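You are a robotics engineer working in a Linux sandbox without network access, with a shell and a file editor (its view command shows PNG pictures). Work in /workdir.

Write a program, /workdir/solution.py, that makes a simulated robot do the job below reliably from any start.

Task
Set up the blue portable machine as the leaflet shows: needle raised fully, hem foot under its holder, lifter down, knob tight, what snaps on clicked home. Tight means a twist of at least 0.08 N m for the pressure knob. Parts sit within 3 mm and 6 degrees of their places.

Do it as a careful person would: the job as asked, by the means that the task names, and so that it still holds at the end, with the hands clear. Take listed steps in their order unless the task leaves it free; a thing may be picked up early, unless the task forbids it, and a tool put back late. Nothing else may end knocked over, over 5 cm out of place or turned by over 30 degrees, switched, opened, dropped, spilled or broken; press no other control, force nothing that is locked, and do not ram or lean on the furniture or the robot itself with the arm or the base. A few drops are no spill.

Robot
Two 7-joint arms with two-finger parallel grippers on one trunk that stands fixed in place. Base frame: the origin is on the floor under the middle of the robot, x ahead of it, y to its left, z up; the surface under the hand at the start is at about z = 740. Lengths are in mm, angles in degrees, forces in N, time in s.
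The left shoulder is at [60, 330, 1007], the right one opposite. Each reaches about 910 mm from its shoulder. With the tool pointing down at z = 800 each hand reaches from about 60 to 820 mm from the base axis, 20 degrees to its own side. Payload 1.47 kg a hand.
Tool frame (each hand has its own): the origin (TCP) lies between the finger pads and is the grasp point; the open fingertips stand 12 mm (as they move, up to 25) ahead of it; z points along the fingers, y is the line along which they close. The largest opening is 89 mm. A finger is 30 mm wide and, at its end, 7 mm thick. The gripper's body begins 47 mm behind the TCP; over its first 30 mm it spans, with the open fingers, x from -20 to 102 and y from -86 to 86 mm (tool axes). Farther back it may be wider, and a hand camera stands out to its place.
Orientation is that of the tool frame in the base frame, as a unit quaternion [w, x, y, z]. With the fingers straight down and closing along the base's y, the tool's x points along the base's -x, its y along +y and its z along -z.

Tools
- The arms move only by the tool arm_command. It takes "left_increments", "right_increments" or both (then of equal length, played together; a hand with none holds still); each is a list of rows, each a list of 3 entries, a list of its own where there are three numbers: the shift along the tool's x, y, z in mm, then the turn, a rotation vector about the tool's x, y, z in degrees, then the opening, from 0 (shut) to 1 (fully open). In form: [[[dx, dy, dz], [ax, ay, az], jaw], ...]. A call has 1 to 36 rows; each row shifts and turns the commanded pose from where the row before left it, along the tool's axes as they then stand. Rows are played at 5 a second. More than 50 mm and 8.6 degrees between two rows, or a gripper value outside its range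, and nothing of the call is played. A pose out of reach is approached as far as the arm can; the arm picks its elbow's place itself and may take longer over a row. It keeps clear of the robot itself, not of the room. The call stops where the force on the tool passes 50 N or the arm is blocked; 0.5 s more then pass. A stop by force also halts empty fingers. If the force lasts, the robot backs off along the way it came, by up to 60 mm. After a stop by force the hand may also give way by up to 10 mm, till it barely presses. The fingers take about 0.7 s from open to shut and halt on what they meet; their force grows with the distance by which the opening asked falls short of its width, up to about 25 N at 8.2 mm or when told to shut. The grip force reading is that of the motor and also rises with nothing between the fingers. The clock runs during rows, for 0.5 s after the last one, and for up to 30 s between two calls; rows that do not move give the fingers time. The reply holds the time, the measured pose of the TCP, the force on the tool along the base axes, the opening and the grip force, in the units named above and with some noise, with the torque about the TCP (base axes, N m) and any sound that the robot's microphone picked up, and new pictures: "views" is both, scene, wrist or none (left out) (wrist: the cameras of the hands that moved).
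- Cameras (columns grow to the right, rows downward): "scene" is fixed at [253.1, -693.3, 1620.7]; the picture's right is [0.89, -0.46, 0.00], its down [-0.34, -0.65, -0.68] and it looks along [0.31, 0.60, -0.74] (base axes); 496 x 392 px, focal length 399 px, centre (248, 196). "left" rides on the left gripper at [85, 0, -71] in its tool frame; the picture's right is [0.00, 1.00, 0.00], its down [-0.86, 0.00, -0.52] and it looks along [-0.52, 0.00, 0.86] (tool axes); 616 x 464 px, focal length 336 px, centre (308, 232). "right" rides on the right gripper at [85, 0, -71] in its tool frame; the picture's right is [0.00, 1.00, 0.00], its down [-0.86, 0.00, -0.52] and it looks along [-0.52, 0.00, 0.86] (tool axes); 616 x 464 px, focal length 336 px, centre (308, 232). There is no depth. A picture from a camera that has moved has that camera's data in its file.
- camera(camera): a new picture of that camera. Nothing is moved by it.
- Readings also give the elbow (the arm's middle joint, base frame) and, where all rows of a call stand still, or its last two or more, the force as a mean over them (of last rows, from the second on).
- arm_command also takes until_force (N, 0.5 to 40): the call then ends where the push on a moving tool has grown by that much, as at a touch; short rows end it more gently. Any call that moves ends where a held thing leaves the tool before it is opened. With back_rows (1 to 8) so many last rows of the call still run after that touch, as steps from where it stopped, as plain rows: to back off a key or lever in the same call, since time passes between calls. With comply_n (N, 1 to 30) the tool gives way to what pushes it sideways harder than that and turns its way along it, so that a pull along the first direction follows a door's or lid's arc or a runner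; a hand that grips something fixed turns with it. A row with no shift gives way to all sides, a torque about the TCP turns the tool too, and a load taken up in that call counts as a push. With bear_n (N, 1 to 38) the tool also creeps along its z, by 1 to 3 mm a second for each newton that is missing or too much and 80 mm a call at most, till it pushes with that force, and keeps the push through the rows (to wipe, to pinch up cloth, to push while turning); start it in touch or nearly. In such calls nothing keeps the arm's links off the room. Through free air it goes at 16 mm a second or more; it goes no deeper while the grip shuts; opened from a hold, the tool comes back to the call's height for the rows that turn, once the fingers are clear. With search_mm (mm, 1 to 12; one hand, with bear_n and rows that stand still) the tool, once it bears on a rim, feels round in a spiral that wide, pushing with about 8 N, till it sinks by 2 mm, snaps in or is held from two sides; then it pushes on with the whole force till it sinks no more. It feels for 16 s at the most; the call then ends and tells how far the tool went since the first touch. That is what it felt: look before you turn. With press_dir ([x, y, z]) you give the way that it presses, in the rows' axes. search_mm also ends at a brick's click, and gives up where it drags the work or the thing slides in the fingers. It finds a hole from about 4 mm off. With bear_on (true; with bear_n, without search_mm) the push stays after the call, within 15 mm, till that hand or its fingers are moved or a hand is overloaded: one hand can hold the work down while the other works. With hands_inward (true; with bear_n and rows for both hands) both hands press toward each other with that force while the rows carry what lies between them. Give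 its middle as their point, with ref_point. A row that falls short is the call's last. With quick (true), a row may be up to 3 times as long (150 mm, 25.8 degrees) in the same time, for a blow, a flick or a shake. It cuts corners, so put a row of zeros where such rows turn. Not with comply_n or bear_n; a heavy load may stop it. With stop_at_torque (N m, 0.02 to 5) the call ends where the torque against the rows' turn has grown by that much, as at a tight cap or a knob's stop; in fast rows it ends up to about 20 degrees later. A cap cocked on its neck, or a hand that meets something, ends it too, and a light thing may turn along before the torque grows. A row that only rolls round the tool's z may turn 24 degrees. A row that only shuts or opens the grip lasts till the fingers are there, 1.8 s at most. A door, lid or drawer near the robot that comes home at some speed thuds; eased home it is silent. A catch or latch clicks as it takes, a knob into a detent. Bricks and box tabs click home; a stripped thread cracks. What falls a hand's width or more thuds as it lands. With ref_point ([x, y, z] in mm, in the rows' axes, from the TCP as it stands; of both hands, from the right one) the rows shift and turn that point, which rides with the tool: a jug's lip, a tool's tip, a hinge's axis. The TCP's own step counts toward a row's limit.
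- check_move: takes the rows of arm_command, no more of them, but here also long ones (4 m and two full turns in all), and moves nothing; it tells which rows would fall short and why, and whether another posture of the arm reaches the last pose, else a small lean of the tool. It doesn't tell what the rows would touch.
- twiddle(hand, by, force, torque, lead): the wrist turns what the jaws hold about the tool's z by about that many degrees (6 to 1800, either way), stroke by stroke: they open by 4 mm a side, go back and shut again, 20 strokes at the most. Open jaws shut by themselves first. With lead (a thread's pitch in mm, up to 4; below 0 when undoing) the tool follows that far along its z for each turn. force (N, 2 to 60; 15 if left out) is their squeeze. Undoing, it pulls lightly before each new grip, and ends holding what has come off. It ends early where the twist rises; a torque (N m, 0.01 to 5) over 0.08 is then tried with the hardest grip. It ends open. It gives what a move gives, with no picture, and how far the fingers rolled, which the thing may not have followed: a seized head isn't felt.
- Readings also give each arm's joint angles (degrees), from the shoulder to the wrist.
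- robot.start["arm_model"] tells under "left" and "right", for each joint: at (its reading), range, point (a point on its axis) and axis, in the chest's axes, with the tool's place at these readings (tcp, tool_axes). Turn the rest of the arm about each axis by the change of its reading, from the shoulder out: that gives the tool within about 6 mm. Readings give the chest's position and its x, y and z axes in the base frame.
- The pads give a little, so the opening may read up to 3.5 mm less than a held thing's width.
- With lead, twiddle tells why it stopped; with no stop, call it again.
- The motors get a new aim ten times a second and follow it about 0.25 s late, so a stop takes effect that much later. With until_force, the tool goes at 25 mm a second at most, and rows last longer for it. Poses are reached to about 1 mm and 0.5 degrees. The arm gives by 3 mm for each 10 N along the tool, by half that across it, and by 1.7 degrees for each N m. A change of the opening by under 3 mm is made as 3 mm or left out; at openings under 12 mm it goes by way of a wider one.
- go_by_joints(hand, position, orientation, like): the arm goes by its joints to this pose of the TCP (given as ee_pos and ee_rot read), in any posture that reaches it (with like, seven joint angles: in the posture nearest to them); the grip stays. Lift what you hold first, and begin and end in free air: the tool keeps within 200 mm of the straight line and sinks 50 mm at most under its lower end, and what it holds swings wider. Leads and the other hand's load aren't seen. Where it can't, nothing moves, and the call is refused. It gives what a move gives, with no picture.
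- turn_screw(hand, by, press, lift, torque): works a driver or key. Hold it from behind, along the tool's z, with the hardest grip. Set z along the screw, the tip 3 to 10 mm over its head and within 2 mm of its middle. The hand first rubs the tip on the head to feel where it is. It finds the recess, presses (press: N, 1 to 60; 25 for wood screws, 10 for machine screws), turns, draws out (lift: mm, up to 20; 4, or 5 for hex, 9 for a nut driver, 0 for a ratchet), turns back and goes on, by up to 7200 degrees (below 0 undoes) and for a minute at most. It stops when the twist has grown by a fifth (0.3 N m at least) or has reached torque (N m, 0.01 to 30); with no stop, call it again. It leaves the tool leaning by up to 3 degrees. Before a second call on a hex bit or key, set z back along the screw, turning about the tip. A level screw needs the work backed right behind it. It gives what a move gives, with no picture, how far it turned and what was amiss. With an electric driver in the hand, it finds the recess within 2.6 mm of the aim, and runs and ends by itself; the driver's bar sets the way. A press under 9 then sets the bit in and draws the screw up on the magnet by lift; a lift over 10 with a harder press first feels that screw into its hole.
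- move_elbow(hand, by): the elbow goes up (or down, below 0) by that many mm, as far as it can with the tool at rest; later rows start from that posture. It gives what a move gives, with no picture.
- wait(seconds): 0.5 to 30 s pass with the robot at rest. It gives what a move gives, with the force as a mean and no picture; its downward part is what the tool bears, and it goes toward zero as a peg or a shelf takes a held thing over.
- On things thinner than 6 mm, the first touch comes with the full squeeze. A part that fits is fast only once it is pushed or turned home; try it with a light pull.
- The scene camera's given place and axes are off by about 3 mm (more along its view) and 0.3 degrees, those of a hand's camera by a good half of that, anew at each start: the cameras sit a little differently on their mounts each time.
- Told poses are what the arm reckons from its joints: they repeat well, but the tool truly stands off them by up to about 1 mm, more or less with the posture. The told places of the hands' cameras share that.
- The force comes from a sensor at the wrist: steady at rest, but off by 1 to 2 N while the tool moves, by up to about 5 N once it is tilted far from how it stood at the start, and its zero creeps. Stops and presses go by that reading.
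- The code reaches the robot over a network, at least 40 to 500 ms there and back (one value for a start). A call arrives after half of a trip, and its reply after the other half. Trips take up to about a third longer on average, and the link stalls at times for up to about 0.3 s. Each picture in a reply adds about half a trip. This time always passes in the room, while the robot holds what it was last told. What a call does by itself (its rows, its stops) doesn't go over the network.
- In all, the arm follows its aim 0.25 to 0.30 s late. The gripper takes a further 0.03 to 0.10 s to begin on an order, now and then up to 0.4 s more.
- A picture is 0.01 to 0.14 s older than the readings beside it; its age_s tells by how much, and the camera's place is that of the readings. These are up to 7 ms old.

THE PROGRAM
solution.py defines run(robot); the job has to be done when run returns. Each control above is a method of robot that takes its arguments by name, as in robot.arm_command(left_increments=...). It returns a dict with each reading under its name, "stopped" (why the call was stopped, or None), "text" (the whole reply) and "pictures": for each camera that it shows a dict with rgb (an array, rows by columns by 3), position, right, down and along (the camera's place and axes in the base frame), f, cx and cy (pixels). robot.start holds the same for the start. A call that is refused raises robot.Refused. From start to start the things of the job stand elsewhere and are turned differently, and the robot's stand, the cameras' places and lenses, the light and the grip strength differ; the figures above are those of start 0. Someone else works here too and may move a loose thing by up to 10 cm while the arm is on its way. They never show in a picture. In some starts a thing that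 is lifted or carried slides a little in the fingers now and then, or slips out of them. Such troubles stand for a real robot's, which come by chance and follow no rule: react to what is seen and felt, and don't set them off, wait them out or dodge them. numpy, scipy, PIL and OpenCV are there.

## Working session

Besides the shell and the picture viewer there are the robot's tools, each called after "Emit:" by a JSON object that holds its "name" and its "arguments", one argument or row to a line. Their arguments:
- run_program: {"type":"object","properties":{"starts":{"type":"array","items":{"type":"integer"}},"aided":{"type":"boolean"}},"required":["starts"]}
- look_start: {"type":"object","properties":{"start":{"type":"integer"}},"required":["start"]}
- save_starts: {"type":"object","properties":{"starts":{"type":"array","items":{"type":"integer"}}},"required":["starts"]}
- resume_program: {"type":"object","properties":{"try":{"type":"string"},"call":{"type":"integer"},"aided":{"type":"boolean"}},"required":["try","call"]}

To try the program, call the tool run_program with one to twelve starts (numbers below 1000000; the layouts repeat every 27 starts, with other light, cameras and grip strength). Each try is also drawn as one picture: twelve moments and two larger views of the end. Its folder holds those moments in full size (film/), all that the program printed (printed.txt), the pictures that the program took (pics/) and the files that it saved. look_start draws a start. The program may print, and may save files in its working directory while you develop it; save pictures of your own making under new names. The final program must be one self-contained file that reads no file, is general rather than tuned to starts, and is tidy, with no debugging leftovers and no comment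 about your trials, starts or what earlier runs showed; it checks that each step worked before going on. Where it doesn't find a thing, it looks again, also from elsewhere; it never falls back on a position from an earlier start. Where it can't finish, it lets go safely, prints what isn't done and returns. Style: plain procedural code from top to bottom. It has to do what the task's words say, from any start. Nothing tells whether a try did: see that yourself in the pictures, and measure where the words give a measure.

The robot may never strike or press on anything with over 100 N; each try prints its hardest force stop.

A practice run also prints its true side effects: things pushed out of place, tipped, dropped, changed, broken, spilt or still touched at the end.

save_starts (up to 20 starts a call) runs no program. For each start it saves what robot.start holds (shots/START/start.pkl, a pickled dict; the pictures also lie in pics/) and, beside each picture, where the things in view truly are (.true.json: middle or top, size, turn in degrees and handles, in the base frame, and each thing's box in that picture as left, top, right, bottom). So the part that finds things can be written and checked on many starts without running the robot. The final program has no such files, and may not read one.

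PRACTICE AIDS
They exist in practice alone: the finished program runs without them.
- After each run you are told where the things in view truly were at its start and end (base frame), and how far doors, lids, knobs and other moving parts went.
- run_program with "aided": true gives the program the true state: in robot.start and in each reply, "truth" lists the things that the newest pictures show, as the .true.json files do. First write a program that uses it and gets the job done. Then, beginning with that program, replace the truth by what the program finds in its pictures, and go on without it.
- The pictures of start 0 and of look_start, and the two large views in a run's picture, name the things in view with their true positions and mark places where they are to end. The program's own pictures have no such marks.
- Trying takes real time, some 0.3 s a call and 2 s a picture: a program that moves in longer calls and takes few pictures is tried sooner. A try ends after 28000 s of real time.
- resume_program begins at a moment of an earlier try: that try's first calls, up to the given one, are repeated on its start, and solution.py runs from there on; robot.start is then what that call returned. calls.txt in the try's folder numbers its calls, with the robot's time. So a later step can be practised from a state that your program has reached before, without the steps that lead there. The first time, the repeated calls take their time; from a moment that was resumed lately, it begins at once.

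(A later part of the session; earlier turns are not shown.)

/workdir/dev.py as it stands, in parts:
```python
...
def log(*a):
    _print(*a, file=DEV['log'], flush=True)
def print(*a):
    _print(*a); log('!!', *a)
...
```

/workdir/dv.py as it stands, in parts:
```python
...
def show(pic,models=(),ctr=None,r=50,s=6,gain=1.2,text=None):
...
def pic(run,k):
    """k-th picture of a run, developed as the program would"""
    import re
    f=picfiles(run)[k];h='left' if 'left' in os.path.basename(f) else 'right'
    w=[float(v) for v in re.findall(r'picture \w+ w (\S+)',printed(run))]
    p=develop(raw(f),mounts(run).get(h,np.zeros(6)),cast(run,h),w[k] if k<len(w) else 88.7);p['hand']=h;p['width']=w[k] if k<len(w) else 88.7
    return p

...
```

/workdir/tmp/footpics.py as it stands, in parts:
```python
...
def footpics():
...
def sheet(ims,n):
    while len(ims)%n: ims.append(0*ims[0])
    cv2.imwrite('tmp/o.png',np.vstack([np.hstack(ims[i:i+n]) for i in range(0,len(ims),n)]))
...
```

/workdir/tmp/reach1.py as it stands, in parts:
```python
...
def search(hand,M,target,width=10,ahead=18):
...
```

Emit:
{"name": "run_program", "arguments": {
  "starts": [1,2,10,4,6,18]
}}

```text
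start 1: the program ran to its end; ended at 165 s after 109 calls; force stops 0; side effects: none; picture: runs/038_start1/film.png
truly, at the start (base frame, mm): bobbin case middle [570.0, 382.0, 750.0], turned -111.0 degrees; wound bobbin middle [535.0, 320.0, 750.0], turned -111.0 degrees; bed extension middle [405.0, 31.0, 765.0], turned -92.0 degrees; rolled hem foot middle [500.0, 410.0, 758.0], turned -111.0 degrees; spool felt middle [578.0, -271.0, 754.0], turned -107.0 degrees; cotton reel middle [698.0, -307.0, 765.0], turned -107.0 degrees; spool felt middle [559.0, -333.0, 754.0], turned -107.0 degrees; cotton reel middle [679.0, -369.0, 765.0], turned -107.0 degrees; hook cover middle [623.0, 440.0, 753.0], turned -96.0 degrees; unwound bobbin middle [479.0, 342.0, 750.0], turned -111.0 degrees; pressure knob middle [577.0, 285.0, 752.0], turned -111.0 degrees; spool post middle [755.0, -324.0, 784.0], turned -107.0 degrees; spool cap middle [637.0, -289.0, 751.0], turned -107.0 degrees; spool post middle [741.0, -372.0, 784.0], turned -107.0 degrees; spool cap middle [619.0, -351.0, 751.0], turned -107.0 degrees; foot lifter middle [611.0, 23.0, 890.0], turned to 0.1 degrees (shut 0.0, open 50.0)
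truly, at the end (base frame, mm): bobbin case middle [570.0, 382.0, 750.0], turned -111.0 degrees; bed extension middle [405.0, 31.0, 765.0], turned -92.0 degrees; rolled hem foot middle [639.0, 87.0, 805.0], turned -89.0 degrees; spool felt middle [578.0, -271.0, 754.0], turned -107.0 degrees; cotton reel middle [698.0, -307.0, 765.0], turned -107.0 degrees; spool felt middle [559.0, -333.0, 754.0], turned -107.0 degrees; cotton reel middle [679.0, -369.0, 765.0], turned -107.0 degrees; hook cover middle [623.0, 440.0, 753.0], turned -96.0 degrees; pressure knob middle [577.0, 285.0, 752.0], turned -111.0 degrees; spool post middle [755.0, -324.0, 784.0], turned -107.0 degrees; spool cap middle [637.0, -289.0, 751.0], turned -107.0 degrees; spool post middle [741.0, -372.0, 784.0], turned -107.0 degrees; spool cap middle [619.0, -351.0, 751.0], turned -107.0 degrees; balance wheel middle [647.0, -189.0, 926.0], turned to 98.8 degrees (shut 0.0, open 200.0); hook parts tray middle [566.0, 345.0, 748.0], turned -111.0 degrees; foot holder middle [650.0, 85.0, 832.0], slid to 9.0 (shut 0.0, open 9.0)
truly, parts that move: foot lifter turns from 0 (shut) to 50 (open) degrees: 0.1 at the start, 0.1 to 49.9 on the way, 49.9 at the end; balance wheel turns from 0 (shut) to 200 (open) degrees: -0 at the start, -0 to 98.8 on the way, 98.8 at the end; foot holder slides from 0 (shut) to 9 (open) mm: 0 at the start, 0 to 9 on the way, 9 at the end

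start 2: the program ran to its end; ended at 428 s after 264 calls; force stops 0; side effects: none; picture: runs/038_start2/film.png
truly, at the start (base frame, mm): bobbin case middle [539.0, 267.0, 750.0], turned -56.0 degrees; wound bobbin middle [569.0, 203.0, 750.0], turned -56.0 degrees; bed extension middle [396.0, -153.0, 765.0], turned 109.0 degrees; rolled hem foot middle [475.0, 225.0, 758.0], turned -56.0 degrees; spool felt middle [529.0, -337.0, 754.0], turned -94.0 degrees; cotton reel middle [654.0, -346.0, 765.0], turned -94.0 degrees; spool felt middle [525.0, -402.0, 754.0], turned -94.0 degrees; cotton reel middle [649.0, -411.0, 765.0], turned -94.0 degrees; hook cover middle [421.0, 286.0, 752.0], turned 68.0 degrees; unwound bobbin middle [520.0, 169.0, 750.0], turned -56.0 degrees; pressure knob middle [622.0, 218.0, 752.0], turned -56.0 degrees; spool post middle [714.0, -350.0, 784.0], turned -94.0 degrees; spool cap middle [591.0, -341.0, 751.0], turned -94.0 degrees; spool post middle [710.0, -400.0, 784.0], turned -94.0 degrees; spool cap middle [587.0, -406.0, 751.0], turned -94.0 degrees; foot lifter middle [611.0, -77.0, 890.0], turned to 0.1 degrees (shut 0.0, open 50.0)
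truly, at the end (base frame, mm): bed extension middle [396.0, -153.0, 765.0], turned 109.0 degrees; rolled hem foot middle [636.0, -14.0, 805.0], turned -86.0 degrees; spool felt middle [529.0, -337.0, 754.0], turned -94.0 degrees; cotton reel middle [654.0, -346.0, 765.0], turned -94.0 degrees; spool felt middle [525.0, -402.0, 754.0], turned -94.0 degrees; cotton reel middle [649.0, -411.0, 765.0], turned -94.0 degrees; spool post middle [714.0, -350.0, 784.0], turned -94.0 degrees; spool cap middle [591.0, -341.0, 751.0], turned -94.0 degrees; spool post middle [710.0, -400.0, 784.0], turned -94.0 degrees; spool cap middle [587.0, -406.0, 751.0], turned -94.0 degrees; balance wheel middle [647.0, -290.0, 926.0], turned to 99.6 degrees (shut 0.0, open 200.0); portable machine middle [626.0, -96.0, 866.0], turned -90.0 degrees; foot lifter middle [621.0, -77.0, 860.0], turned to 39.8 degrees (shut 0.0, open 50.0); hook parts tray middle [567.0, 243.0, 748.0], turned -56.0 degrees; spool parts tray middle [616.0, -388.0, 748.0], turned -94.0 degrees
truly, parts that move: foot lifter turns from 0 (shut) to 50 (open) degrees: 0.1 at the start, 0.1 to 40.1 on the way, 39.8 at the end; balance wheel turns from 0 (shut) to 200 (open) degrees: -0 at the start, -0 to 99.7 on the way, 99.6 at the end; foot holder slides from 0 (shut) to 9 (open) mm: 0 at the start, 0 to 0.1 on the way, 0.1 at the end
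Trying again: the foot lay askew under its holder
Trying again: the hem foot is not where it was seen
Trying again: the hem foot is not where it was seen
Not done: hem foot the jaws did not shut on the hem foot
Trying again: the lifter does not go all the way down
Trying again: the lifter does not go all the way down
Trying again: the lifter does not go all the way down
Not done: lower_lifter the lifter does not go all the way down

start 10: the program ran to its end; ended at 221 s after 117 calls; force stops 0; side effects: none; picture: runs/038_start10/film.png
truly, at the start (base frame, mm): bobbin case middle [549.0, 313.0, 750.0], turned -83.0 degrees; wound bobbin middle [547.0, 243.0, 750.0], turned -83.0 degrees; bed extension middle [427.0, -97.0, 765.0], turned -177.0 degrees; rolled hem foot middle [473.0, 305.0, 758.0], turned -83.0 degrees; spool felt middle [586.0, -315.0, 754.0], turned -105.0 degrees; cotton reel middle [706.0, -348.0, 765.0], turned -105.0 degrees; spool felt middle [569.0, -377.0, 754.0], turned -105.0 degrees; cotton reel middle [689.0, -410.0, 765.0], turned -105.0 degrees; hook cover middle [827.0, 82.0, 746.0], turned -67.0 degrees; unwound bobbin middle [488.0, 235.0, 750.0], turned -83.0 degrees; pressure knob middle [601.0, 232.0, 752.0], turned -83.0 degrees; spool post middle [764.0, -364.0, 784.0], turned -105.0 degrees; spool cap middle [646.0, -331.0, 751.0], turned -105.0 degrees; spool post middle [751.0, -412.0, 784.0], turned -105.0 degrees; spool cap middle [628.0, -394.0, 751.0], turned -105.0 degrees; foot lifter middle [611.0, -27.0, 890.0], turned to 0.1 degrees (shut 0.0, open 50.0)
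truly, at the end (base frame, mm): bobbin case middle [549.0, 313.0, 750.0], turned -83.0 degrees; wound bobbin middle [547.0, 243.0, 750.0], turned -83.0 degrees; bed extension middle [427.0, -97.0, 765.0], turned -177.0 degrees; rolled hem foot middle [640.0, 36.0, 805.0], turned -89.0 degrees; spool felt middle [586.0, -315.0, 754.0], turned -105.0 degrees; cotton reel middle [706.0, -348.0, 765.0], turned -105.0 degrees; spool felt middle [569.0, -377.0, 754.0], turned -105.0 degrees; cotton reel middle [689.0, -410.0, 765.0], turned -105.0 degrees; hook cover middle [827.0, 82.0, 746.0], turned -67.0 degrees; unwound bobbin middle [488.0, 235.0, 750.0], turned -83.0 degrees; pressure knob middle [601.0, 232.0, 752.0], turned -83.0 degrees; spool post middle [764.0, -364.0, 784.0], turned -105.0 degrees; spool cap middle [646.0, -331.0, 751.0], turned -105.0 degrees; spool post middle [751.0, -412.0, 784.0], turned -105.0 degrees; spool cap middle [628.0, -394.0, 751.0], turned -105.0 degrees; balance wheel middle [647.0, -240.0, 926.0], turned to 99.0 degrees (shut 0.0, open 200.0)
truly, parts that move: foot lifter turns from 0 (shut) to 50 (open) degrees: 0.1 at the start, 0.1 to 49.9 on the way, 49.9 at the end; balance wheel turns from 0 (shut) to 200 (open) degrees: -0 at the start, -0 to 99 on the way, 99 at the end; foot holder slides from 0 (shut) to 9 (open) mm: 0 at the start, 0 to 0.1 on the way, 0.1 at the end

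start 4: the program ran to its end; ended at 1150 s after 719 calls; force stops 0; side effects: none; picture: runs/038_start4/film.png
truly, at the start (base frame, mm): bobbin case middle [595.0, 290.0, 750.0], turned -90.0 degrees; wound bobbin middle [585.0, 220.0, 750.0], turned -90.0 degrees; bed extension middle [432.0, 64.0, 765.0], turned 171.0 degrees; rolled hem foot middle [519.0, 291.0, 758.0], turned -90.0 degrees; spool felt middle [510.0, -363.0, 754.0], turned -99.0 degrees; cotton reel middle [634.0, -383.0, 765.0], turned -99.0 degrees; spool felt middle [500.0, -427.0, 754.0], turned -99.0 degrees; cotton reel middle [624.0, -447.0, 765.0], turned -99.0 degrees; hook cover middle [317.0, 171.0, 746.0], turned 162.0 degrees; unwound bobbin middle [525.0, 220.0, 750.0], turned -90.0 degrees; pressure knob middle [637.0, 203.0, 752.0], turned -90.0 degrees; spool post middle [693.0, -392.0, 784.0], turned -99.0 degrees; spool cap middle [572.0, -373.0, 751.0], turned -99.0 degrees; spool post middle [685.0, -442.0, 784.0], turned -99.0 degrees; spool cap middle [561.0, -437.0, 751.0], turned -99.0 degrees; foot lifter middle [611.0, -27.0, 890.0], turned to 0.1 degrees (shut 0.0, open 50.0)
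truly, at the end (base frame, mm): bobbin case middle [649.0, 266.0, 750.0], turned -89.0 degrees; wound bobbin middle [585.0, 220.0, 750.0], turned -90.0 degrees; bed extension middle [432.0, 64.0, 765.0], turned 171.0 degrees; rolled hem foot middle [613.0, 35.0, 805.0], turned -87.0 degrees; spool felt middle [510.0, -363.0, 754.0], turned -99.0 degrees; cotton reel middle [634.0, -383.0, 765.0], turned -99.0 degrees; spool felt middle [500.0, -427.0, 754.0], turned -99.0 degrees; cotton reel middle [624.0, -447.0, 765.0], turned -99.0 degrees; hook cover middle [592.0, 35.0, 804.0], turned -90.0 degrees; pressure knob middle [637.0, 203.0, 752.0], turned -90.0 degrees; spool post middle [693.0, -392.0, 784.0], turned -99.0 degrees; spool cap middle [572.0, -373.0, 751.0], turned -99.0 degrees; spool post middle [685.0, -442.0, 784.0], turned -99.0 degrees; spool cap middle [561.0, -437.0, 751.0], turned -99.0 degrees; balance wheel middle [648.0, -239.0, 926.0], turned to 98.1 degrees (shut 0.0, open 200.0); portable machine middle [626.0, -46.0, 866.0], turned -90.0 degrees
truly, parts that move: foot lifter turns from 0 (shut) to 50 (open) degrees: 0.1 at the start, 0.1 to 49.9 on the way, 49.9 at the end; balance wheel turns from 0 (shut) to 200 (open) degrees: -0 at the start, -0 to 98.1 on the way, 98.1 at the end; needle rod slides from -1 (shut) to 21 (open) mm: -0 at the start, -0 to 20 on the way, 20 at the end; foot holder slides from 0 (shut) to 9 (open) mm: 0.1 at the start, 0.1 to 0.1 on the way, 0.1 at the end
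Trying again: the foot lay askew under its holder
Trying again: the hem foot is not where it was seen
Trying again: the jaws did not shut on the hem foot
Not done: hem foot the hem foot is not where it was seen

start 6: the program ran to its end; ended at 186 s after 112 calls; force stops 0; side effects: none; picture: runs/038_start6/film.png
truly, at the start (base frame, mm): bobbin case middle [564.0, 325.0, 750.0], turned -82.0 degrees; wound bobbin middle [564.0, 255.0, 750.0], turned -82.0 degrees; bed extension middle [426.0, -125.0, 765.0], turned 164.0 degrees; rolled hem foot middle [489.0, 316.0, 758.0], turned -82.0 degrees; spool felt middle [442.0, -397.0, 754.0], turned -70.0 degrees; cotton reel middle [559.0, -353.0, 765.0], turned -70.0 degrees; spool felt middle [465.0, -458.0, 754.0], turned -70.0 degrees; cotton reel middle [582.0, -414.0, 765.0], turned -70.0 degrees; hook cover middle [421.0, 35.0, 746.0], turned 2.0 degrees; unwound bobbin middle [504.0, 246.0, 750.0], turned -82.0 degrees; pressure knob middle [618.0, 245.0, 752.0], turned -82.0 degrees; spool post middle [616.0, -332.0, 784.0], turned -70.0 degrees; spool cap middle [500.0, -375.0, 751.0], turned -70.0 degrees; spool post middle [633.0, -379.0, 784.0], turned -70.0 degrees; spool cap middle [523.0, -436.0, 751.0], turned -70.0 degrees; foot lifter middle [611.0, -27.0, 890.0], turned to 0.1 degrees (shut 0.0, open 50.0)
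truly, at the end (base frame, mm): bobbin case middle [564.0, 325.0, 750.0], turned -82.0 degrees; wound bobbin middle [564.0, 255.0, 750.0], turned -82.0 degrees; bed extension middle [426.0, -125.0, 765.0], turned 164.0 degrees; rolled hem foot middle [639.0, 36.0, 805.0], turned -88.0 degrees; spool felt middle [442.0, -397.0, 754.0], turned -70.0 degrees; cotton reel middle [559.0, -353.0, 765.0], turned -70.0 degrees; spool felt middle [465.0, -458.0, 754.0], turned -70.0 degrees; cotton reel middle [582.0, -414.0, 765.0], turned -70.0 degrees; hook cover middle [421.0, 35.0, 746.0], turned 2.0 degrees; unwound bobbin middle [504.0, 246.0, 750.0], turned -82.0 degrees; pressure knob middle [618.0, 245.0, 752.0], turned -82.0 degrees; spool post middle [616.0, -332.0, 784.0], turned -70.0 degrees; spool cap middle [500.0, -375.0, 751.0], turned -70.0 degrees; spool post middle [633.0, -379.0, 784.0], turned -70.0 degrees; spool cap middle [523.0, -436.0, 751.0], turned -70.0 degrees; balance wheel middle [647.0, -239.0, 926.0], turned to 97.6 degrees (shut 0.0, open 200.0)
truly, parts that move: foot lifter turns from 0 (shut) to 50 (open) degrees: 0.1 at the start, 0.1 to 49.9 on the way, 49.9 at the end; balance wheel turns from 0 (shut) to 200 (open) degrees: -0 at the start, -0 to 97.6 on the way, 97.6 at the end; foot holder slides from 0 (shut) to 9 (open) mm: 0 at the start, 0 to 0.1 on the way, 0.1 at the end

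start 18: the program ran to its end; ended at 515 s after 319 calls; force stops 0; side effects: none; picture: runs/038_start18/film.png
truly, at the start (base frame, mm): bobbin case middle [661.0, 230.0, 750.0], turned -89.0 degrees; wound bobbin middle [652.0, 160.0, 750.0], turned -89.0 degrees; bed extension middle [508.0, -218.0, 765.0], turned -119.0 degrees; rolled hem foot middle [585.0, 231.0, 758.0], turned -89.0 degrees; spool felt middle [626.0, -394.0, 754.0], turned -75.0 degrees; cotton reel middle [746.0, -362.0, 765.0], turned -75.0 degrees; spool felt middle [642.0, -457.0, 754.0], turned -75.0 degrees; cotton reel middle [763.0, -425.0, 765.0], turned -75.0 degrees; hook cover middle [595.0, 351.0, 746.0], turned -165.0 degrees; unwound bobbin middle [592.0, 160.0, 750.0], turned -89.0 degrees; pressure knob middle [704.0, 144.0, 752.0], turned -89.0 degrees; spool post middle [805.0, -347.0, 784.0], turned -75.0 degrees; spool cap middle [686.0, -378.0, 751.0], turned -75.0 degrees; spool post middle [817.0, -396.0, 784.0], turned -75.0 degrees; spool cap middle [702.0, -441.0, 751.0], turned -75.0 degrees; foot lifter middle [661.0, -76.0, 890.0], turned to 0.1 degrees (shut 0.0, open 50.0)
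truly, at the end (base frame, mm): bed extension middle [508.0, -218.0, 765.0], turned -119.0 degrees; rolled hem foot middle [689.0, -12.0, 804.0], turned 88.0 degrees; spool felt middle [626.0, -394.0, 754.0], turned -75.0 degrees; cotton reel middle [746.0, -362.0, 765.0], turned -75.0 degrees; spool felt middle [642.0, -457.0, 754.0], turned -75.0 degrees; cotton reel middle [763.0, -425.0, 765.0], turned -75.0 degrees; hook cover middle [643.0, -15.0, 804.0], turned -90.0 degrees; pressure knob middle [704.0, 144.0, 752.0], turned -89.0 degrees; spool post middle [805.0, -347.0, 784.0], turned -75.0 degrees; spool cap middle [686.0, -378.0, 751.0], turned -75.0 degrees; spool post middle [817.0, -396.0, 784.0], turned -75.0 degrees; spool cap middle [702.0, -441.0, 751.0], turned -75.0 degrees; balance wheel middle [698.0, -289.0, 926.0], turned to 99.3 degrees (shut 0.0, open 200.0); portable machine middle [676.0, -96.0, 866.0], turned -90.0 degrees; foot lifter middle [669.0, -77.0, 863.0], turned to 35.5 degrees (shut 0.0, open 50.0)
truly, parts that move: foot lifter turns from 0 (shut) to 50 (open) degrees: 0.1 at the start, 0.1 to 36.1 on the way, 35.5 at the end; balance wheel turns from 0 (shut) to 200 (open) degrees: -0 at the start, -0 to 99.3 on the way, 99.3 at the end; needle rod slides from -1 (shut) to 21 (open) mm: -0 at the start, -0 to -0 on the way, -0 at the end; foot holder slides from 0 (shut) to 9 (open) mm: 0 at the start, 0 to 0.1 on the way, 0.1 at the end
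Trying again: the foot lay askew under its holder
Trying again: the lifter does not go all the way down
Trying again: the lifter does not go all the way down
Trying again: the lifter does not go all the way down
Not done: lower_lifter the lifter does not go all the way down
```

```bash
cd /workdir; for s in 1 2 10 4 6 18; do echo "== $s"; grep -E "foot offset|!!|=====" runs/038_start$s/log.txt | cut -c1-150; done; python3 - <<'E'
import re
L=open('/workdir/runs/038_start1/log.txt').read()
i=L.find('foot offset'); print('\n'.join(l[:150] for l in L[i:].split('\n')[:26]))
L=open('/workdir/runs/038_start2/log.txt').read()
i=L.find('foot offset'); print('\n'.join(l[:190] for l in L[i:].split('\n')[:110]))
E
```

```text
== 1
===== raise_needle  call 15 t 25 cpu 11
===== fit hem foot call 43 t 68 cpu 12
foot offset [0. 2. 0. 0. 0. 0.]
foot offset [-1.   0.5  0.   0.   0.   0. ]
===== lower_lifter  call 92 t 137 cpu 19
== 2
===== raise_needle  call 18 t 28 cpu 10
===== fit hem foot call 45 t 70 cpu 11
foot offset [ 0.  -2.5  0.   0.   0.   2. ]
foot offset [ 0.  -2.5  0.   0.   0.   2. ]
foot offset [-0.5 -2.5  0.   0.   0.   2. ]
foot offset [-10.   -0.5   0.    0.    0.    4. ]
foot offset [-3.  -0.5  0.   0.   0.   4. ]
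foot offset [-3.  0.  0.  0.  0.  4.]
!! Trying again: the foot lay askew under its holder
!! Trying again: the hem foot is not where it was seen
!! Trying again: the hem foot is not where it was seen
!! Not done: hem foot the jaws did not shut on the hem foot
===== lower_lifter  call 206 t 323 cpu 45
!! Trying again: the lifter does not go all the way down
!! Trying again: the lifter does not go all the way down
!! Trying again: the lifter does not go all the way down
!! Not done: lower_lifter the lifter does not go all the way down
== 10
===== raise_needle  call 15 t 32 cpu 11
===== fit hem foot call 42 t 84 cpu 11
foot offset [-4.  -0.5  0.   0.   0.   0. ]
foot offset [-3.5  0.   0.   0.   0.   4. ]
foot offset [-1.5 -1.   0.   0.   0.   2. ]
===== lower_lifter  call 100 t 184 cpu 20
== 4
===== fit hook cover call 15 t 24 cpu 11
===== raise_needle  call 64 t 92 cpu 14
===== fit hem foot call 93 t 130 cpu 14
foot offset [ 0. -2.  0.  0.  0. 10.]
!! Trying again: the foot lay askew under its holder
!! Trying again: the hem foot is not where it was seen
!! Trying again: the jaws did not shut on the hem foot
!! Not done: hem foot the hem foot is not where it was seen
===== lower_lifter  call 697 t 1116 cpu 253
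== 6
===== raise_needle  call 15 t 28 cpu 11
===== fit hem foot call 42 t 74 cpu 11
foot offset [-2.5  1.5  0.   0.   0.  -2. ]
foot offset [-1.5 -0.5  0.   0.   0.   4. ]
===== lower_lifter  call 91 t 146 cpu 19
== 18
===== fit hook cover call 18 t 30 cpu 10
===== raise_needle  call 92 t 139 cpu 16
===== fit hem foot call 125 t 193 cpu 18
foot offset [-1.  0.  0.  0.  0. -6.]
!! Trying again: the foot lay askew under its holder
foot offset [2. 0. 0. 0. 0. 0.]
foot offset [-2.5 -0.5  0.   0.   0.   0. ]
foot offset [-2.   0.5  0.   0.   0.  -4. ]
===== lower_lifter  call 263 t 416 cpu 42
!! Trying again: the lifter does not go all the way down
!! Trying again: the lifter does not go all the way down
!! Trying again: the lifter does not go all the way down
!! Not done: lower_lifter the lifter does not go all the way down
foot offset [0. 2. 0. 0. 0. 0.]
  #82 t123 l [579.8  84.1 830.5] F [-0.3  0.6 -0.7] tz 0.00 w 7.6  
  #83 t125 l [600.9  83.3 831. ] F [-0.4  0.4 -0.7] tz -0.01 w 7.6  
  #84 t127 l [612.3  84.7 830.6] F [-0.4  0.5 -0.7] tz -0.01 w 7.6 until_force=3 
  #85 t128 l [612.5  83.7 830.2] F [-0.5  0.6 -0.7] tz -0.01 w 7.6  
  #86 t130 l [612.9  83.8 826.2] F [0.1 0.4 0.4] tz -0.01 w 7.6 until_force=4 stopped in row 7 (left hand): the force on the tool changed by as much a
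  #87 t131 l [611.9  81.7 826.2] F [-0.4  0.8  0.3] tz -0.00 w 7.6  
  #88 t132 l [612.3  82.5 833.3] F [-0.3  0.5 -0.7] tz -0.01 w 7.6  
  #89 t134 l [562.6  84.4 847.7] F [-0.3  0.4 -0.6] tz -0.01 w 7.6  
begin_at the place of the hem foot 0.1s ('left', 'cost 58', 'head 0 lean 69', [14.0, 19.0, 22.0, 135.0, -133.0, 52.0, 153.0])
  #90 t136 l [562.7  84.  847.3] F [-0.4  0.4 -0.7] tz -0.01 w 88.3  
  #91 t137 l [562.7  84.  847.3] F [-0.3  0.3 -0.6] tz -0.00 w 88.3  
  #92 P14 picture left w 88.3
marks [-0.3  0.5  1.1  0. ] 0.86 M [592.5  83.3 741.1] -0.19
foot offset [-1.   0.5  0.   0.   0.   0. ]
fitted hem foot [-1.   0.5  0.   0.   0.   0. ] clicks 0
===== lower_lifter  call 92 t 137 cpu 19
  #93 t141 l [371.  122.7 848.5] F [-0.4  0.6 -0.4] tz -0.01 w 88.3 travel 
  #94 t142 l [503.7  19.8 918.1] F [-0.2  0.5 -0.6] tz 0.00 w 88.3  
begin_at the lifter 0.8s ('left', 'cost 106', 'head 0 lean 88', [20.0, 19.0, 35.0, 140.0, -126.0, 82.0, 154.0])
  #95 t144 l [503.7  20.  918.3] F [-0.2  0.4 -0.5] tz -0.01 w 0.0  
  #96 t146 l [573.9  18.7 917.7] F [-0.5  0.4 -0.6] tz -0.01 w 0.0  
  #97 t148 l [572.3  19.5 910.3] F [-0.3  0.8 -0.5] tz 0.00 w 0.0 until_force=15 
  #98 t149 l [572.7  18.9 901.4] F [-0.3  0.2 -0.2] tz -0.02 w 0.0 until_force=15 
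  #99 t150 l [573.2  19.5 893.3] F [-0.4  0.3 -0.2] tz -0.02 w 0.0 until_force=15 
  #100 t151 l [576.7  19.  884.9] F [-0.5  0.3 -0.2] tz -0.01 w 0.0 until_force=15 
foot offset [ 0.  -2.5  0.   0.   0.   2. ]
  #80 t122 r [580.2 -15.3 830.1] F [-0.3  0.2  0.1] tz -0.00 w 7.6  
  #81 t124 r [600.8 -16.3 830.1] F [-0.1  0.   0.3] tz -0.01 w 7.6  
  #82 t126 r [612.3 -16.2 829.5] F [-0.2  0.   0.2] tz -0.01 w 7.6 until_force=3 
  #83 t127 r [612.1 -16.1 829.5] F [-0.4  0.2 -0.2] tz -0.01 w 7.6  
  #84 t128 r [612.2 -16.2 829.5] F [0.2 0.  0.1] tz -0.01 w 7.6  
  #85 t130 r [611.8 -16.1 829.9] F [-0.2  0.1 -0.1] tz 0.00 w 7.6  
  #86 t132 r [612.2 -16.1 823.6] F [-1.  -0.6  3.2] tz -0.01 w 7.6 until_force=4 
  #87 t132 r [612.3 -16.1 823.8] F [0.1 0.1 1.3] tz -0.01 w 7.6  
  #88 t134 r [611.9 -16.1 831.3] F [-0.3  0.2  0. ] tz -0.00 w 7.6  
  #89 t136 r [563.6 -15.3 847.9] F [-0.2  0.2  0. ] tz 0.00 w 7.6  
begin_at the place of the hem foot 0.1s ('right', 'cost 37', 'head 0 lean 69', [56.0, 46.0, -2.0, 118.0, 61.0, -59.0, -14.0])
  #90 t138 r [563.4 -15.5 848. ] F [-0.1  0.1  0.3] tz -0.01 w 88.8  
  #91 t139 r [563.4 -15.5 848. ] F [-0.1  0.2  0.3] tz 0.00 w 88.8  
  #92 P15 picture right w 88.8
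marks [ 0.1 -0.   0.1 -0. ] 0.77 M [592.7 -15.  740.1] -0.21
foot offset [ 0.  -2.5  0.   0.   0.   2. ]
  #93 t142 r [580.2 -15.8 829.7] F [-0.2  0.1  0.3] tz 0.00 w 7.6  
  #94 t144 r [600.5 -16.6 829.5] F [-0.2  0.   0.2] tz -0.01 w 7.6  
  #95 t147 r [611.3 -15.3 829.4] F [0.  0.  0.1] tz -0.01 w 7.6 until_force=3 
  #96 t148 r [612.3 -15.6 829.8] F [0.1 0.2 0.2] tz -0.00 w 7.6  
  #97 t149 r [612.4 -16.4 829.8] F [-0.3  0.1  0.1] tz 0.00 w 7.6  
  #98 t150 r [612.3 -16.3 829.8] F [-0.1  0.1  0. ] tz 0.00 w 7.6  
  #99 t152 r [612.1 -16.3 823.9] F [-0.9 -0.3  3.4] tz -0.00 w 7.6 until_force=4 
  #100 t153 r [612.1 -16.3 824.1] F [0.2 0.1 1.4] tz -0.01 w 7.6  
  #101 t155 r [611.8 -15.8 831.8] F [ 0.   0.  -0.1] tz -0.01 w 7.6  
  #102 t157 r [564.5 -15.7 847.4] F [-0.1  0.3  0. ] tz -0.01 w 7.6  
begin_at the place of the hem foot 0.1s ('right', 'cost 37', 'head 0 lean 69', [56.0, 46.0, -3.0, 118.0, 61.0, -59.0, -14.0])
  #103 t159 r [564.5 -15.6 847.3] F [ 0.1 -0.1 -0.2] tz -0.00 w 88.8  
  #104 t160 r [564.5 -15.6 847.3] F [-0.1  0.2 -0.3] tz -0.00 w 88.8  
  #105 P16 picture right w 88.8
marks [-0.1 -0.1  0.4  0. ] 0.79 M [592.5 -15.1 740.4] -0.19
foot offset [-0.5 -2.5  0.   0.   0.   2. ]
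  #106 t164 r [579.6 -16.4 830.2] F [ 0.  -0.1 -0.2] tz -0.01 w 7.9  
  #107 t166 r [599.7 -16.1 830.4] F [0.  0.1 0. ] tz -0.01 w 7.9  
  #108 t168 r [612.  -16.1 830. ] F [-0.2  0.   0.1] tz -0.01 w 7.9 until_force=3 
  #109 t171 r [611.7 -16.1 823.7] F [0.6 0.  1.6] tz -0.01 w 8.4 until_force=4 stopped in row 7 (right hand): the force on the tool changed by as much as was asked; the commanded pose now li
  #110 t172 r [612.3 -13.1 823.6] F [-0.2  0.   0.4] tz -0.01 w 8.4  
  #111 t173 r [612.1 -13.3 830.6] F [-0.2  0.2 -0.1] tz -0.00 w 8.4  
  #112 t175 r [564.4 -15.6 846.6] F [-0.3 -0.2  0. ] tz -0.02 w 7.9  
begin_at the place of the hem foot 0.1s ('right', 'cost 37', 'head 0 lean 69', [56.0, 46.0, -3.0, 119.0, 60.0, -59.0, -14.0])
  #113 t177 r [564.5 -15.8 847. ] F [0.  0.2 0.2] tz -0.01 w 88.8  
  #114 t178 r [564.5 -15.8 847. ] F [-0.2  0.   0. ] tz -0.01 w 88.8  
  #115 P17 picture right w 88.8
marks [ 0.1  0.   0.3 -0. ] 0.81 M [592.6 -15.  740.3] -0.21
foot offset [-10.   -0.5   0.    0.    0.    4. ]
  #116 t181 r [570.7 -15.5 830.2] F [-0.3  0.  -0.1] tz -0.01 w 8.4  
  #117 t183 r [590.2 -15.6 829.8] F [-0.3  0.3  0.2] tz -0.01 w 8.4  
  #118 t185 r [601.9 -15.6 830.2] F [-0.3  0.1  0. ] tz -0.00 w 8.4 until_force=3 
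  #119 t186 r [602.6 -15.7 829.5] F [-0.1 -0.1  0.4] tz -0.01 w 8.4  
  #120 t188 r [602.5 -15.6 823.7] F [-0.1  0.   1. ] tz 0.00 w 7.9 until_force=4 stopped in row 7 (right hand): the force on the tool changed by as much as was asked; the commanded pose now 
  #121 t190 r [612.7 -15.4 823.9] F [0.2 0.3 0.5] tz -0.01 w 8.4  
  #122 t192 r [612.7 -15.4 830.9] F [ 0.1  0.2 -0.1] tz -0.00 w 8.4  
  #123 t194 r [564.3 -15.7 846.7] F [-0.1 -0.1  0.1] tz -0.00 w 8.4  
begin_at the place of the hem foot 0.1s ('right', 'cost 37', 'head 0 lean 69', [56.0, 46.0, -3.0, 119.0, 60.0, -59.0, -14.0])
  #124 t195 r [564.1 -15.5 846.7] F [0.1 0.  0. ] tz 0.00 w 88.8  
  #125 t196 r [564.1 -15.5 846.7] F [ 0.1 -0.2  0. ] tz -0.00 w 88.8  
  #126 P18 picture right w 88.8
marks [ 0.1 -0.   0.2  0. ] 0.83 M [592.7 -15.1 740.2] -0.19
foot offset [-3.  -0.5  0.   0.   0.   4. ]
  #127 t200 r [577.4 -15.6 830.1] F [-0.2  0.2  0.3] tz -0.01 w 8.8  
  #128 t202 r [597.6 -16.5 829.4] F [-0.3 -0.2 -0.1] tz -0.02 w 8.8  
  #129 t204 r [609.7 -15.4 830.4] F [0. 0. 0.] tz -0.00 w 8.8 until_force=3 
  #130 t205 r [609.5 -15.4 829.3] F [-0.1  0.3  0. ] tz -0.01 w 8.8  
  #131 t206 r [609.7 -15.3 830.1] F [-0.1  0.  -0.1] tz -0.01 w 8.8  
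  #132 t208 r [609.4 -15.5 823.5] F [-0.7 -0.2  3.4] tz 0.02 w 8.8 until_force=4 
  #133 t209 r [608.8 -15.1 823.7] F [ 0.6 -0.3  1.1] tz 0.00 w 8.8  
  #134 t210 r [608.4 -14.9 830.6] F [0.  0.3 0.2] tz -0.01 w 8.8  
  #135 t212 r [563.7 -16.4 846.5] F [-0.1  0.2  0. ] tz -0.01 w 8.8  
begin_at the place of the hem foot 0.1s ('right', 'cost 37', 'head 0 lean 69', [56.0, 46.0, -3.0, 119.0, 60.0, -59.0, -14.0])
  #136 t214 r [563.9 -16.3 846.5] F [ 0.2  0.1 -0.2] tz -0.01 w 88.3  
  #137 t215 r [563.9 -16.3 846.5] F [ 0.  -0.1 -0.1] tz -0.01 w 88.3  
  #138 P19 picture right w 88.3
marks [-0.   0.1  0.3  0.1] 0.79 M [592.6 -15.1 740.3] -0.08
foot offset [-3.  0.  0.  0.  0.  4.]
  #139 t218 r [577.8 -15.2 830.5] F [-0.3  0.2  0.2] tz -0.01 w 8.4  
  #140 t220 r [597.2 -15.2 829.7] F [-0.2  0.1  0. ] tz -0.01 w 8.4  
  #141 t223 r [610.  -15.6 829.1] F [-0.3 -0.2  0.2] tz -0.02 w 8.4 until_force=3 
  #142 t224 r [608.9 -15.  830.2] F [ 0.  -0.2  0. ] tz -0.01 w 8.4  
  #143 t226 r [608.9 -14.9 823.5] F [-0.6 -0.4  3.6] tz -0.00 w 8.4 until_force=4 
  #144 t227 r [609.  -14.9 823.7] F [0.5 0.  1.5] tz -0.01 w 8.4  
  #145 t228 r [609.1 -14.6 830.4] F [-0.1 -0.1  0. ] tz -0.01 w 8.4  
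  #146 t230 r [563.9 -16.6 847.1] F [ 0.  -0.1  0.3] tz -0.02 w 8.4  
!! Trying again: the foot lay askew under its holder
  #147 t232 r [487.9 -64.3 886.5] F [-0.3  0.1  0. ] tz -0.01 w 8.4 travel 
  #148 t234 r [ 537.4  -71.8 1071.5] F [ 0.  -0.2 -0.1] tz 0.01 w 8.4  
  #149 t236 r [ 350.2 -317.6 1170.4] F [-0.1  0.  -0.1] tz -0.02 w 8.4  
  #150 t238 r [ 439.5 -313.7 1129.9] F [0.  0.  0.1] tz -0.01 w 8.4  
  #151 t241 l [563.4 -13.7 976.3] F [ 1.3  0.2 -0.3] tz -0.02 w 88.8 travel 
  #152 t243 l [563.1 -14.6 936. ] F [ 1.2 -0.2  0.2] tz -0.01 w 88.8  
begin_at a place to look from 0.3s ('left', 'cost 87', 'head 0 lean 31', [37.0, 15.0, 2.0, 113.0, -37.0, 33.0, 66.0])
  #153 t244 l [563.2 -14.6 936. ] F [ 1.3 -0.2 -0.2] tz -0.02 w 88.8  
  #154 P20 picture left w 88.8
notice 4.5s bobbin(569,201,744|0 1.00 red) bobbin(519,168,743|0 0.86 ) knob(622,216,742|0 0.67)
  #155 t249 l [562.4 -15.3 975.4] F [ 0.8  0.2 -0.2] tz -0.02 w 88.8 travel 
  #156 t251 l [ 440.1  313.2 1130. ] F [ 1.1 -0.3  0.4] tz -0.01 w 88.8  
  #157 t253 r [ 547.6  -90.  1078.6] F [-0.3 -0.4  0.1] tz -0.00 w 8.4 travel 
  #158 t255 r [532.7 -24.1 928.3] F [0.  0.  0.3] tz 0.00 w 8.4  
  #159 t256 r [533.1 -24.1 887.7] F [ 0.4 -0.1  0.4] tz -0.01 w 8.4  
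begin_at a place to look from 0.2s ('right', 'cost 97', 'head 15 lean 51', [50.0, 20.0, -1.0, 135.0, 53.0, -34.0, -25.0])
  #160 t258 r [533.1 -24.  887.7] F [-0.3  0.1  0.2] tz -0.00 w 88.8  
  #161 t259 r [533.1 -24.1 887.7] F [-0.1 -0.1  0.3] tz -0.00 w 88.8  
  #162 P21 picture right w 88.8
notice 2.3s foot(634,19,802|-179 0.46) foot(585,21,801|-171 0.45) foot(612,3,802|98 0.44)
  #163 t263 r [532.5 -24.  928.2] F [-0.1  0.   0.1] tz 0.00 w 88.8 travel 
  #164 t264 r [554.   18.7 905.9] F [0.2 0.1 0.2] tz -0.02 w 88.8  
  #165 t265 r [553.7  18.6 866.2] F [0.  0.1 0.1] tz 0.00 w 88.8  
begin_at a place to look from 0.1s ('right', 'cost 85', 'head 0 lean 61', [57.0, 41.0, 0.0, 112.0, 74.0, -51.0, -30.0])
  #166 t266 r [553.9  18.8 865.4] F [-0.2 -0.2  0.1] tz -0.01 w 88.8  
  #167 P22 picture right w 88.8
```

```bash
cd /workdir; for s in 4 18; do python3 - <<E
import re
L=open('/workdir/runs/038_start$s/log.txt').read()
i=L.find('foot offset'); j=L.find('===== lower')
out=[];pn=''
for l in L[i:j].split('\n'):
    m=re.search(r'P(\d+) picture',l)
    if m: pn=m.group(1); continue
    if l.startswith('  #') or l.startswith('begin_at a place to') or 'refused' in l: continue
    if l.startswith('notice'): l='notice '+' '.join(re.findall(r'foot\(.*?\)',l))
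    if l.strip()=='notice': continue
    out.append('P'+pn+' '+l[:170])
print('\n'.join(out[:45])); print()
E
done
```

```text
P foot offset [ 0. -2.  0.  0.  0. 10.]
P !! Trying again: the foot lay askew under its holder
P21 notice foot(578,78,802|-178 0.56) foot(609,17,802|-89 0.50) foot(587,66,801|-176 0.48) foot(635,99,802|-84 0.43)
P21 begin_at the hem foot 0.3s ('left', 'cost 161', 'head -84 lean 67', [-3.0, 37.0, -5.0, 103.0, 76.0, 76.0, -138.0])
P22 notice foot(570,62,801|88 0.52) foot(600,65,801|0 0.44) foot(651,132,801|97 0.43) foot(613,55,801|96 0.43) foot(582,70,802|179 0.43)
P22 !! Trying again: the hem foot is not where it was seen
P22    OTHER POSTURE [28.0, 5.0, -0.0, 129.0, 80.0, 14.0, -86.0] [68.0, -2.0, -3.0, 143.0, 90.0, -53.0, -45.0] [48.0, -2.0, 17.0, 143.0, 90.0, -52.0, -45.0]
P23 notice foot(590,82,801|7 0.47) foot(609,17,802|-89 0.45) foot(601,96,802|-90 0.42)
P24 notice foot(566,86,802|-175 0.47) foot(611,60,802|-90 0.44)
P25 notice foot(576,53,802|89 0.44) foot(610,59,802|-88 0.43)
P26 notice foot(627,49,801|92 0.48) foot(599,64,801|0 0.47) foot(611,17,801|-97 0.44) foot(576,53,801|89 0.43)
P27 notice foot(627,95,802|-86 0.48) foot(609,18,802|-89 0.47) foot(599,64,801|-1 0.44)
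P28 notice foot(599,64,802|0 0.48) foot(609,17,802|-89 0.48) foot(572,84,802|-176 0.47)
P29 notice foot(609,17,802|-89 0.43) foot(611,59,802|-88 0.43)
P30 notice foot(612,17,801|-97 0.48) foot(600,65,801|-1 0.45)
P31 notice foot(635,11,801|176 0.52) foot(609,18,801|-89 0.50) foot(621,96,802|-88 0.45)
P32 notice foot(629,93,802|-87 0.48) foot(586,5,802|-179 0.47)
P33 notice foot(630,111,802|-85 0.50) foot(565,77,802|90 0.50) foot(599,64,802|0 0.47) foot(574,87,802|-176 0.44) foot(586,68,801|-172 0.43)
P34 notice foot(628,104,802|-86 0.51) foot(609,17,802|-89 0.46) foot(611,60,802|-88 0.45) foot(637,12,801|177 0.44)
P35 notice foot(609,18,802|-89 0.49) foot(600,64,802|-1 0.44)
P36 notice foot(599,92,801|0 0.48) foot(599,3,801|7 0.48) foot(610,59,802|-89 0.45) foot(567,82,801|-176 0.44) foot(586,67,802|-171 0.42)
P37 notice foot(629,118,802|89 0.49) foot(599,65,801|-1 0.46) foot(576,54,802|89 0.43) foot(586,68,801|-172 0.42)
P38 notice foot(628,105,802|-86 0.53) foot(571,84,802|-177 0.52) foot(599,64,802|1 0.47) foot(609,17,802|-89 0.45)
P39 notice foot(571,81,801|-177 0.55) foot(609,17,802|-89 0.47) foot(611,60,802|-90 0.44) foot(576,55,801|89 0.42)
P40 notice foot(628,118,802|89 0.49) foot(599,65,801|-2 0.47) foot(576,55,801|90 0.45)
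P41 notice foot(632,120,802|89 0.54) foot(600,65,801|-1 0.45) foot(576,55,801|90 0.45)
P42 notice foot(609,17,802|-90 0.43) foot(611,59,802|-89 0.42)
P43 notice foot(612,17,802|-98 0.46) foot(598,64,801|0 0.44)
P44 notice foot(622,99,802|-86 0.44) foot(611,59,802|-90 0.44) foot(609,17,802|-89 0.43)
P45 notice foot(631,116,802|89 0.50) foot(564,79,802|95 0.46) foot(599,65,801|0 0.46)
P46 notice foot(629,110,802|-85 0.48) foot(599,65,802|0 0.46)
P47 notice foot(576,53,802|89 0.45) foot(611,18,801|-96 0.44) foot(611,59,801|-89 0.44)
P48 notice foot(609,18,802|-89 0.53)
P49 notice foot(586,6,801|-179 0.44) foot(612,16,802|-97 0.43)
P50 notice foot(609,17,801|-90 0.50)
P51 notice foot(611,17,801|-96 0.48) foot(600,65,801|-2 0.43) foot(586,67,802|-172 0.42)
P52 notice foot(576,52,801|90 0.42)
P53 notice foot(614,94,801|-86 0.44)
P54 notice foot(568,83,802|-176 0.48) foot(599,64,802|1 0.47) foot(586,68,801|-172 0.46) foot(611,17,802|-96 0.45)
P55 notice foot(626,86,802|179 0.52)
P56 notice foot(630,109,802|-85 0.50) foot(574,86,802|176 0.49) foot(600,64,802|1 0.45) foot(586,68,801|-172 0.42) foot(611,17,801|-97 0.42)
P57 notice foot(572,87,802|-174 0.47) foot(609,17,801|-89 0.47) foot(599,64,802|2 0.45) foot(586,68,801|-172 0.42)
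P58 notice foot(609,17,802|-89 0.47) foot(611,59,801|-87 0.46) foot(616,94,801|-86 0.43)
P59 notice foot(587,6,801|-179 0.44)
P61 notice foot(611,16,802|-97 0.44) foot(574,16,801|-85 0.44)

P foot offset [-1.  0.  0.  0.  0. -6.]
P !! Trying again: the foot lay askew under its holder
P25 notice foot(591,-14,751|-164 0.59)
P25 begin_at the hem foot 0.2s ('right', 'cost 535', 'head 15 lean 45', [47.0, 26.0, 0.0, 137.0, 46.0, -32.0, -17.0])
P26 notice foot(588,-14,747|-164 0.63)
P26 locate foot [ 591.   -14.   740.    -0.    -0.  -163.5] 0.62 
P27 locate foot [ 590.9  -14.   740.    -0.     0.  -163.7] 0.57 
P28 held moved [ 0.7 -0.  -0.3 -0.  -0.   0. ] 0.53
P28 begin_at a bare place on the table 0.7s ('right', 'cost 73', 'head 119 lean 45', [28.0, 29.0, -3.0, 111.0, 56.0, 61.0, -133.0])
P29 held moved [ 0.8 -0.  -0.   0.  -0.   0. ] 0.41
P29 begin_at the hem foot 0.6s ('right', 'cost 209', 'head -60 lean 67', [72.0, 69.0, -3.0, 54.0, -44.0, 106.0, 138.0])
P30 notice foot(451,32,752|-65 0.42)
P30 locate foot [455.5  22.1 740.   -0.   -0.  -60.2] 0.67 
P31 locate foot [455.4  22.6 740.    0.    0.  -59.6] 0.56 
P31 begin_at the place of the hem foot 0.3s ('right', 'cost 91', 'head 0 lean 67', [49.0, 47.0, 0.0, 110.0, 60.0, -53.0, -21.0])
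P32 held moved [ 0.1 -0.  -0.   0.  -0.   0. ] 0.56
P32 marks [-0.5  0.2  0.2 -0.1] 0.82 M [643.1 -14.9 740.2] -0.17
P33 held moved [ 0.1 -0.  -0.   0.  -0.   0. ] 0.32
P33 marks [ 0.2  0.1 -0.  -0.2] 0.86 M [643.3 -14.5 740. ] -0.38
P33 begin_at the place of the hem foot 0.1s ('right', 'cost 77', 'head 0 lean 67', [49.0, 47.0, 0.0, 110.0, 60.0, -53.0, -21.0])
P34 marks [ 0.3 -0.2  0.2  0.1] 0.73 M [643.6 -14.8 740.2] -0.30
P34 foot offset [2. 0. 0. 0. 0. 0.]
P34 begin_at the place of the hem foot 0.1s ('right', 'cost 75', 'head 0 lean 67', [49.0, 47.0, -0.0, 110.0, 60.0, -53.0, -21.0])
P35 marks [-0.1  0.1  0.4  0.1] 0.73 M [643.5 -14.8 740.4] -0.18
P35 foot offset [-2.5 -0.5  0.   0.   0.   0. ]
P35 begin_at the place of the hem foot 0.1s ('right', 'cost 85', 'head 0 lean 67', [49.0, 47.0, -1.0, 110.0, 60.0, -53.0, -21.0])
P36 marks [-0.   0.1  0.4  0. ] 0.74 M [643.5 -14.8 740.4] -0.16
P36 foot offset [-2.   0.5  0.   0.   0.  -4. ]
P36 fitted hem foot [-2.   0.5  0.   0.   0.  -4. ] clicks 1
P36 
```

```bash
cd /workdir; cat > tmp/t22.py <<'E'
exec(open('tmp/footpics.py').read())
import sys
ims=[]
for a in sys.argv[2:]:
    r,k=a.split(':'); p=pic(r,int(k)); ims.append(show(p,[],r=None,s=float(sys.argv[1]),text=a))
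sheet(ims,3)
E
python3 tmp/t22.py 0.85 38.4:20 38.4:21 38.4:22 38.4:23 38.4:31 38.18:24 38.18:25 38.18:26 38.18:27
```

```text
(no output)
```

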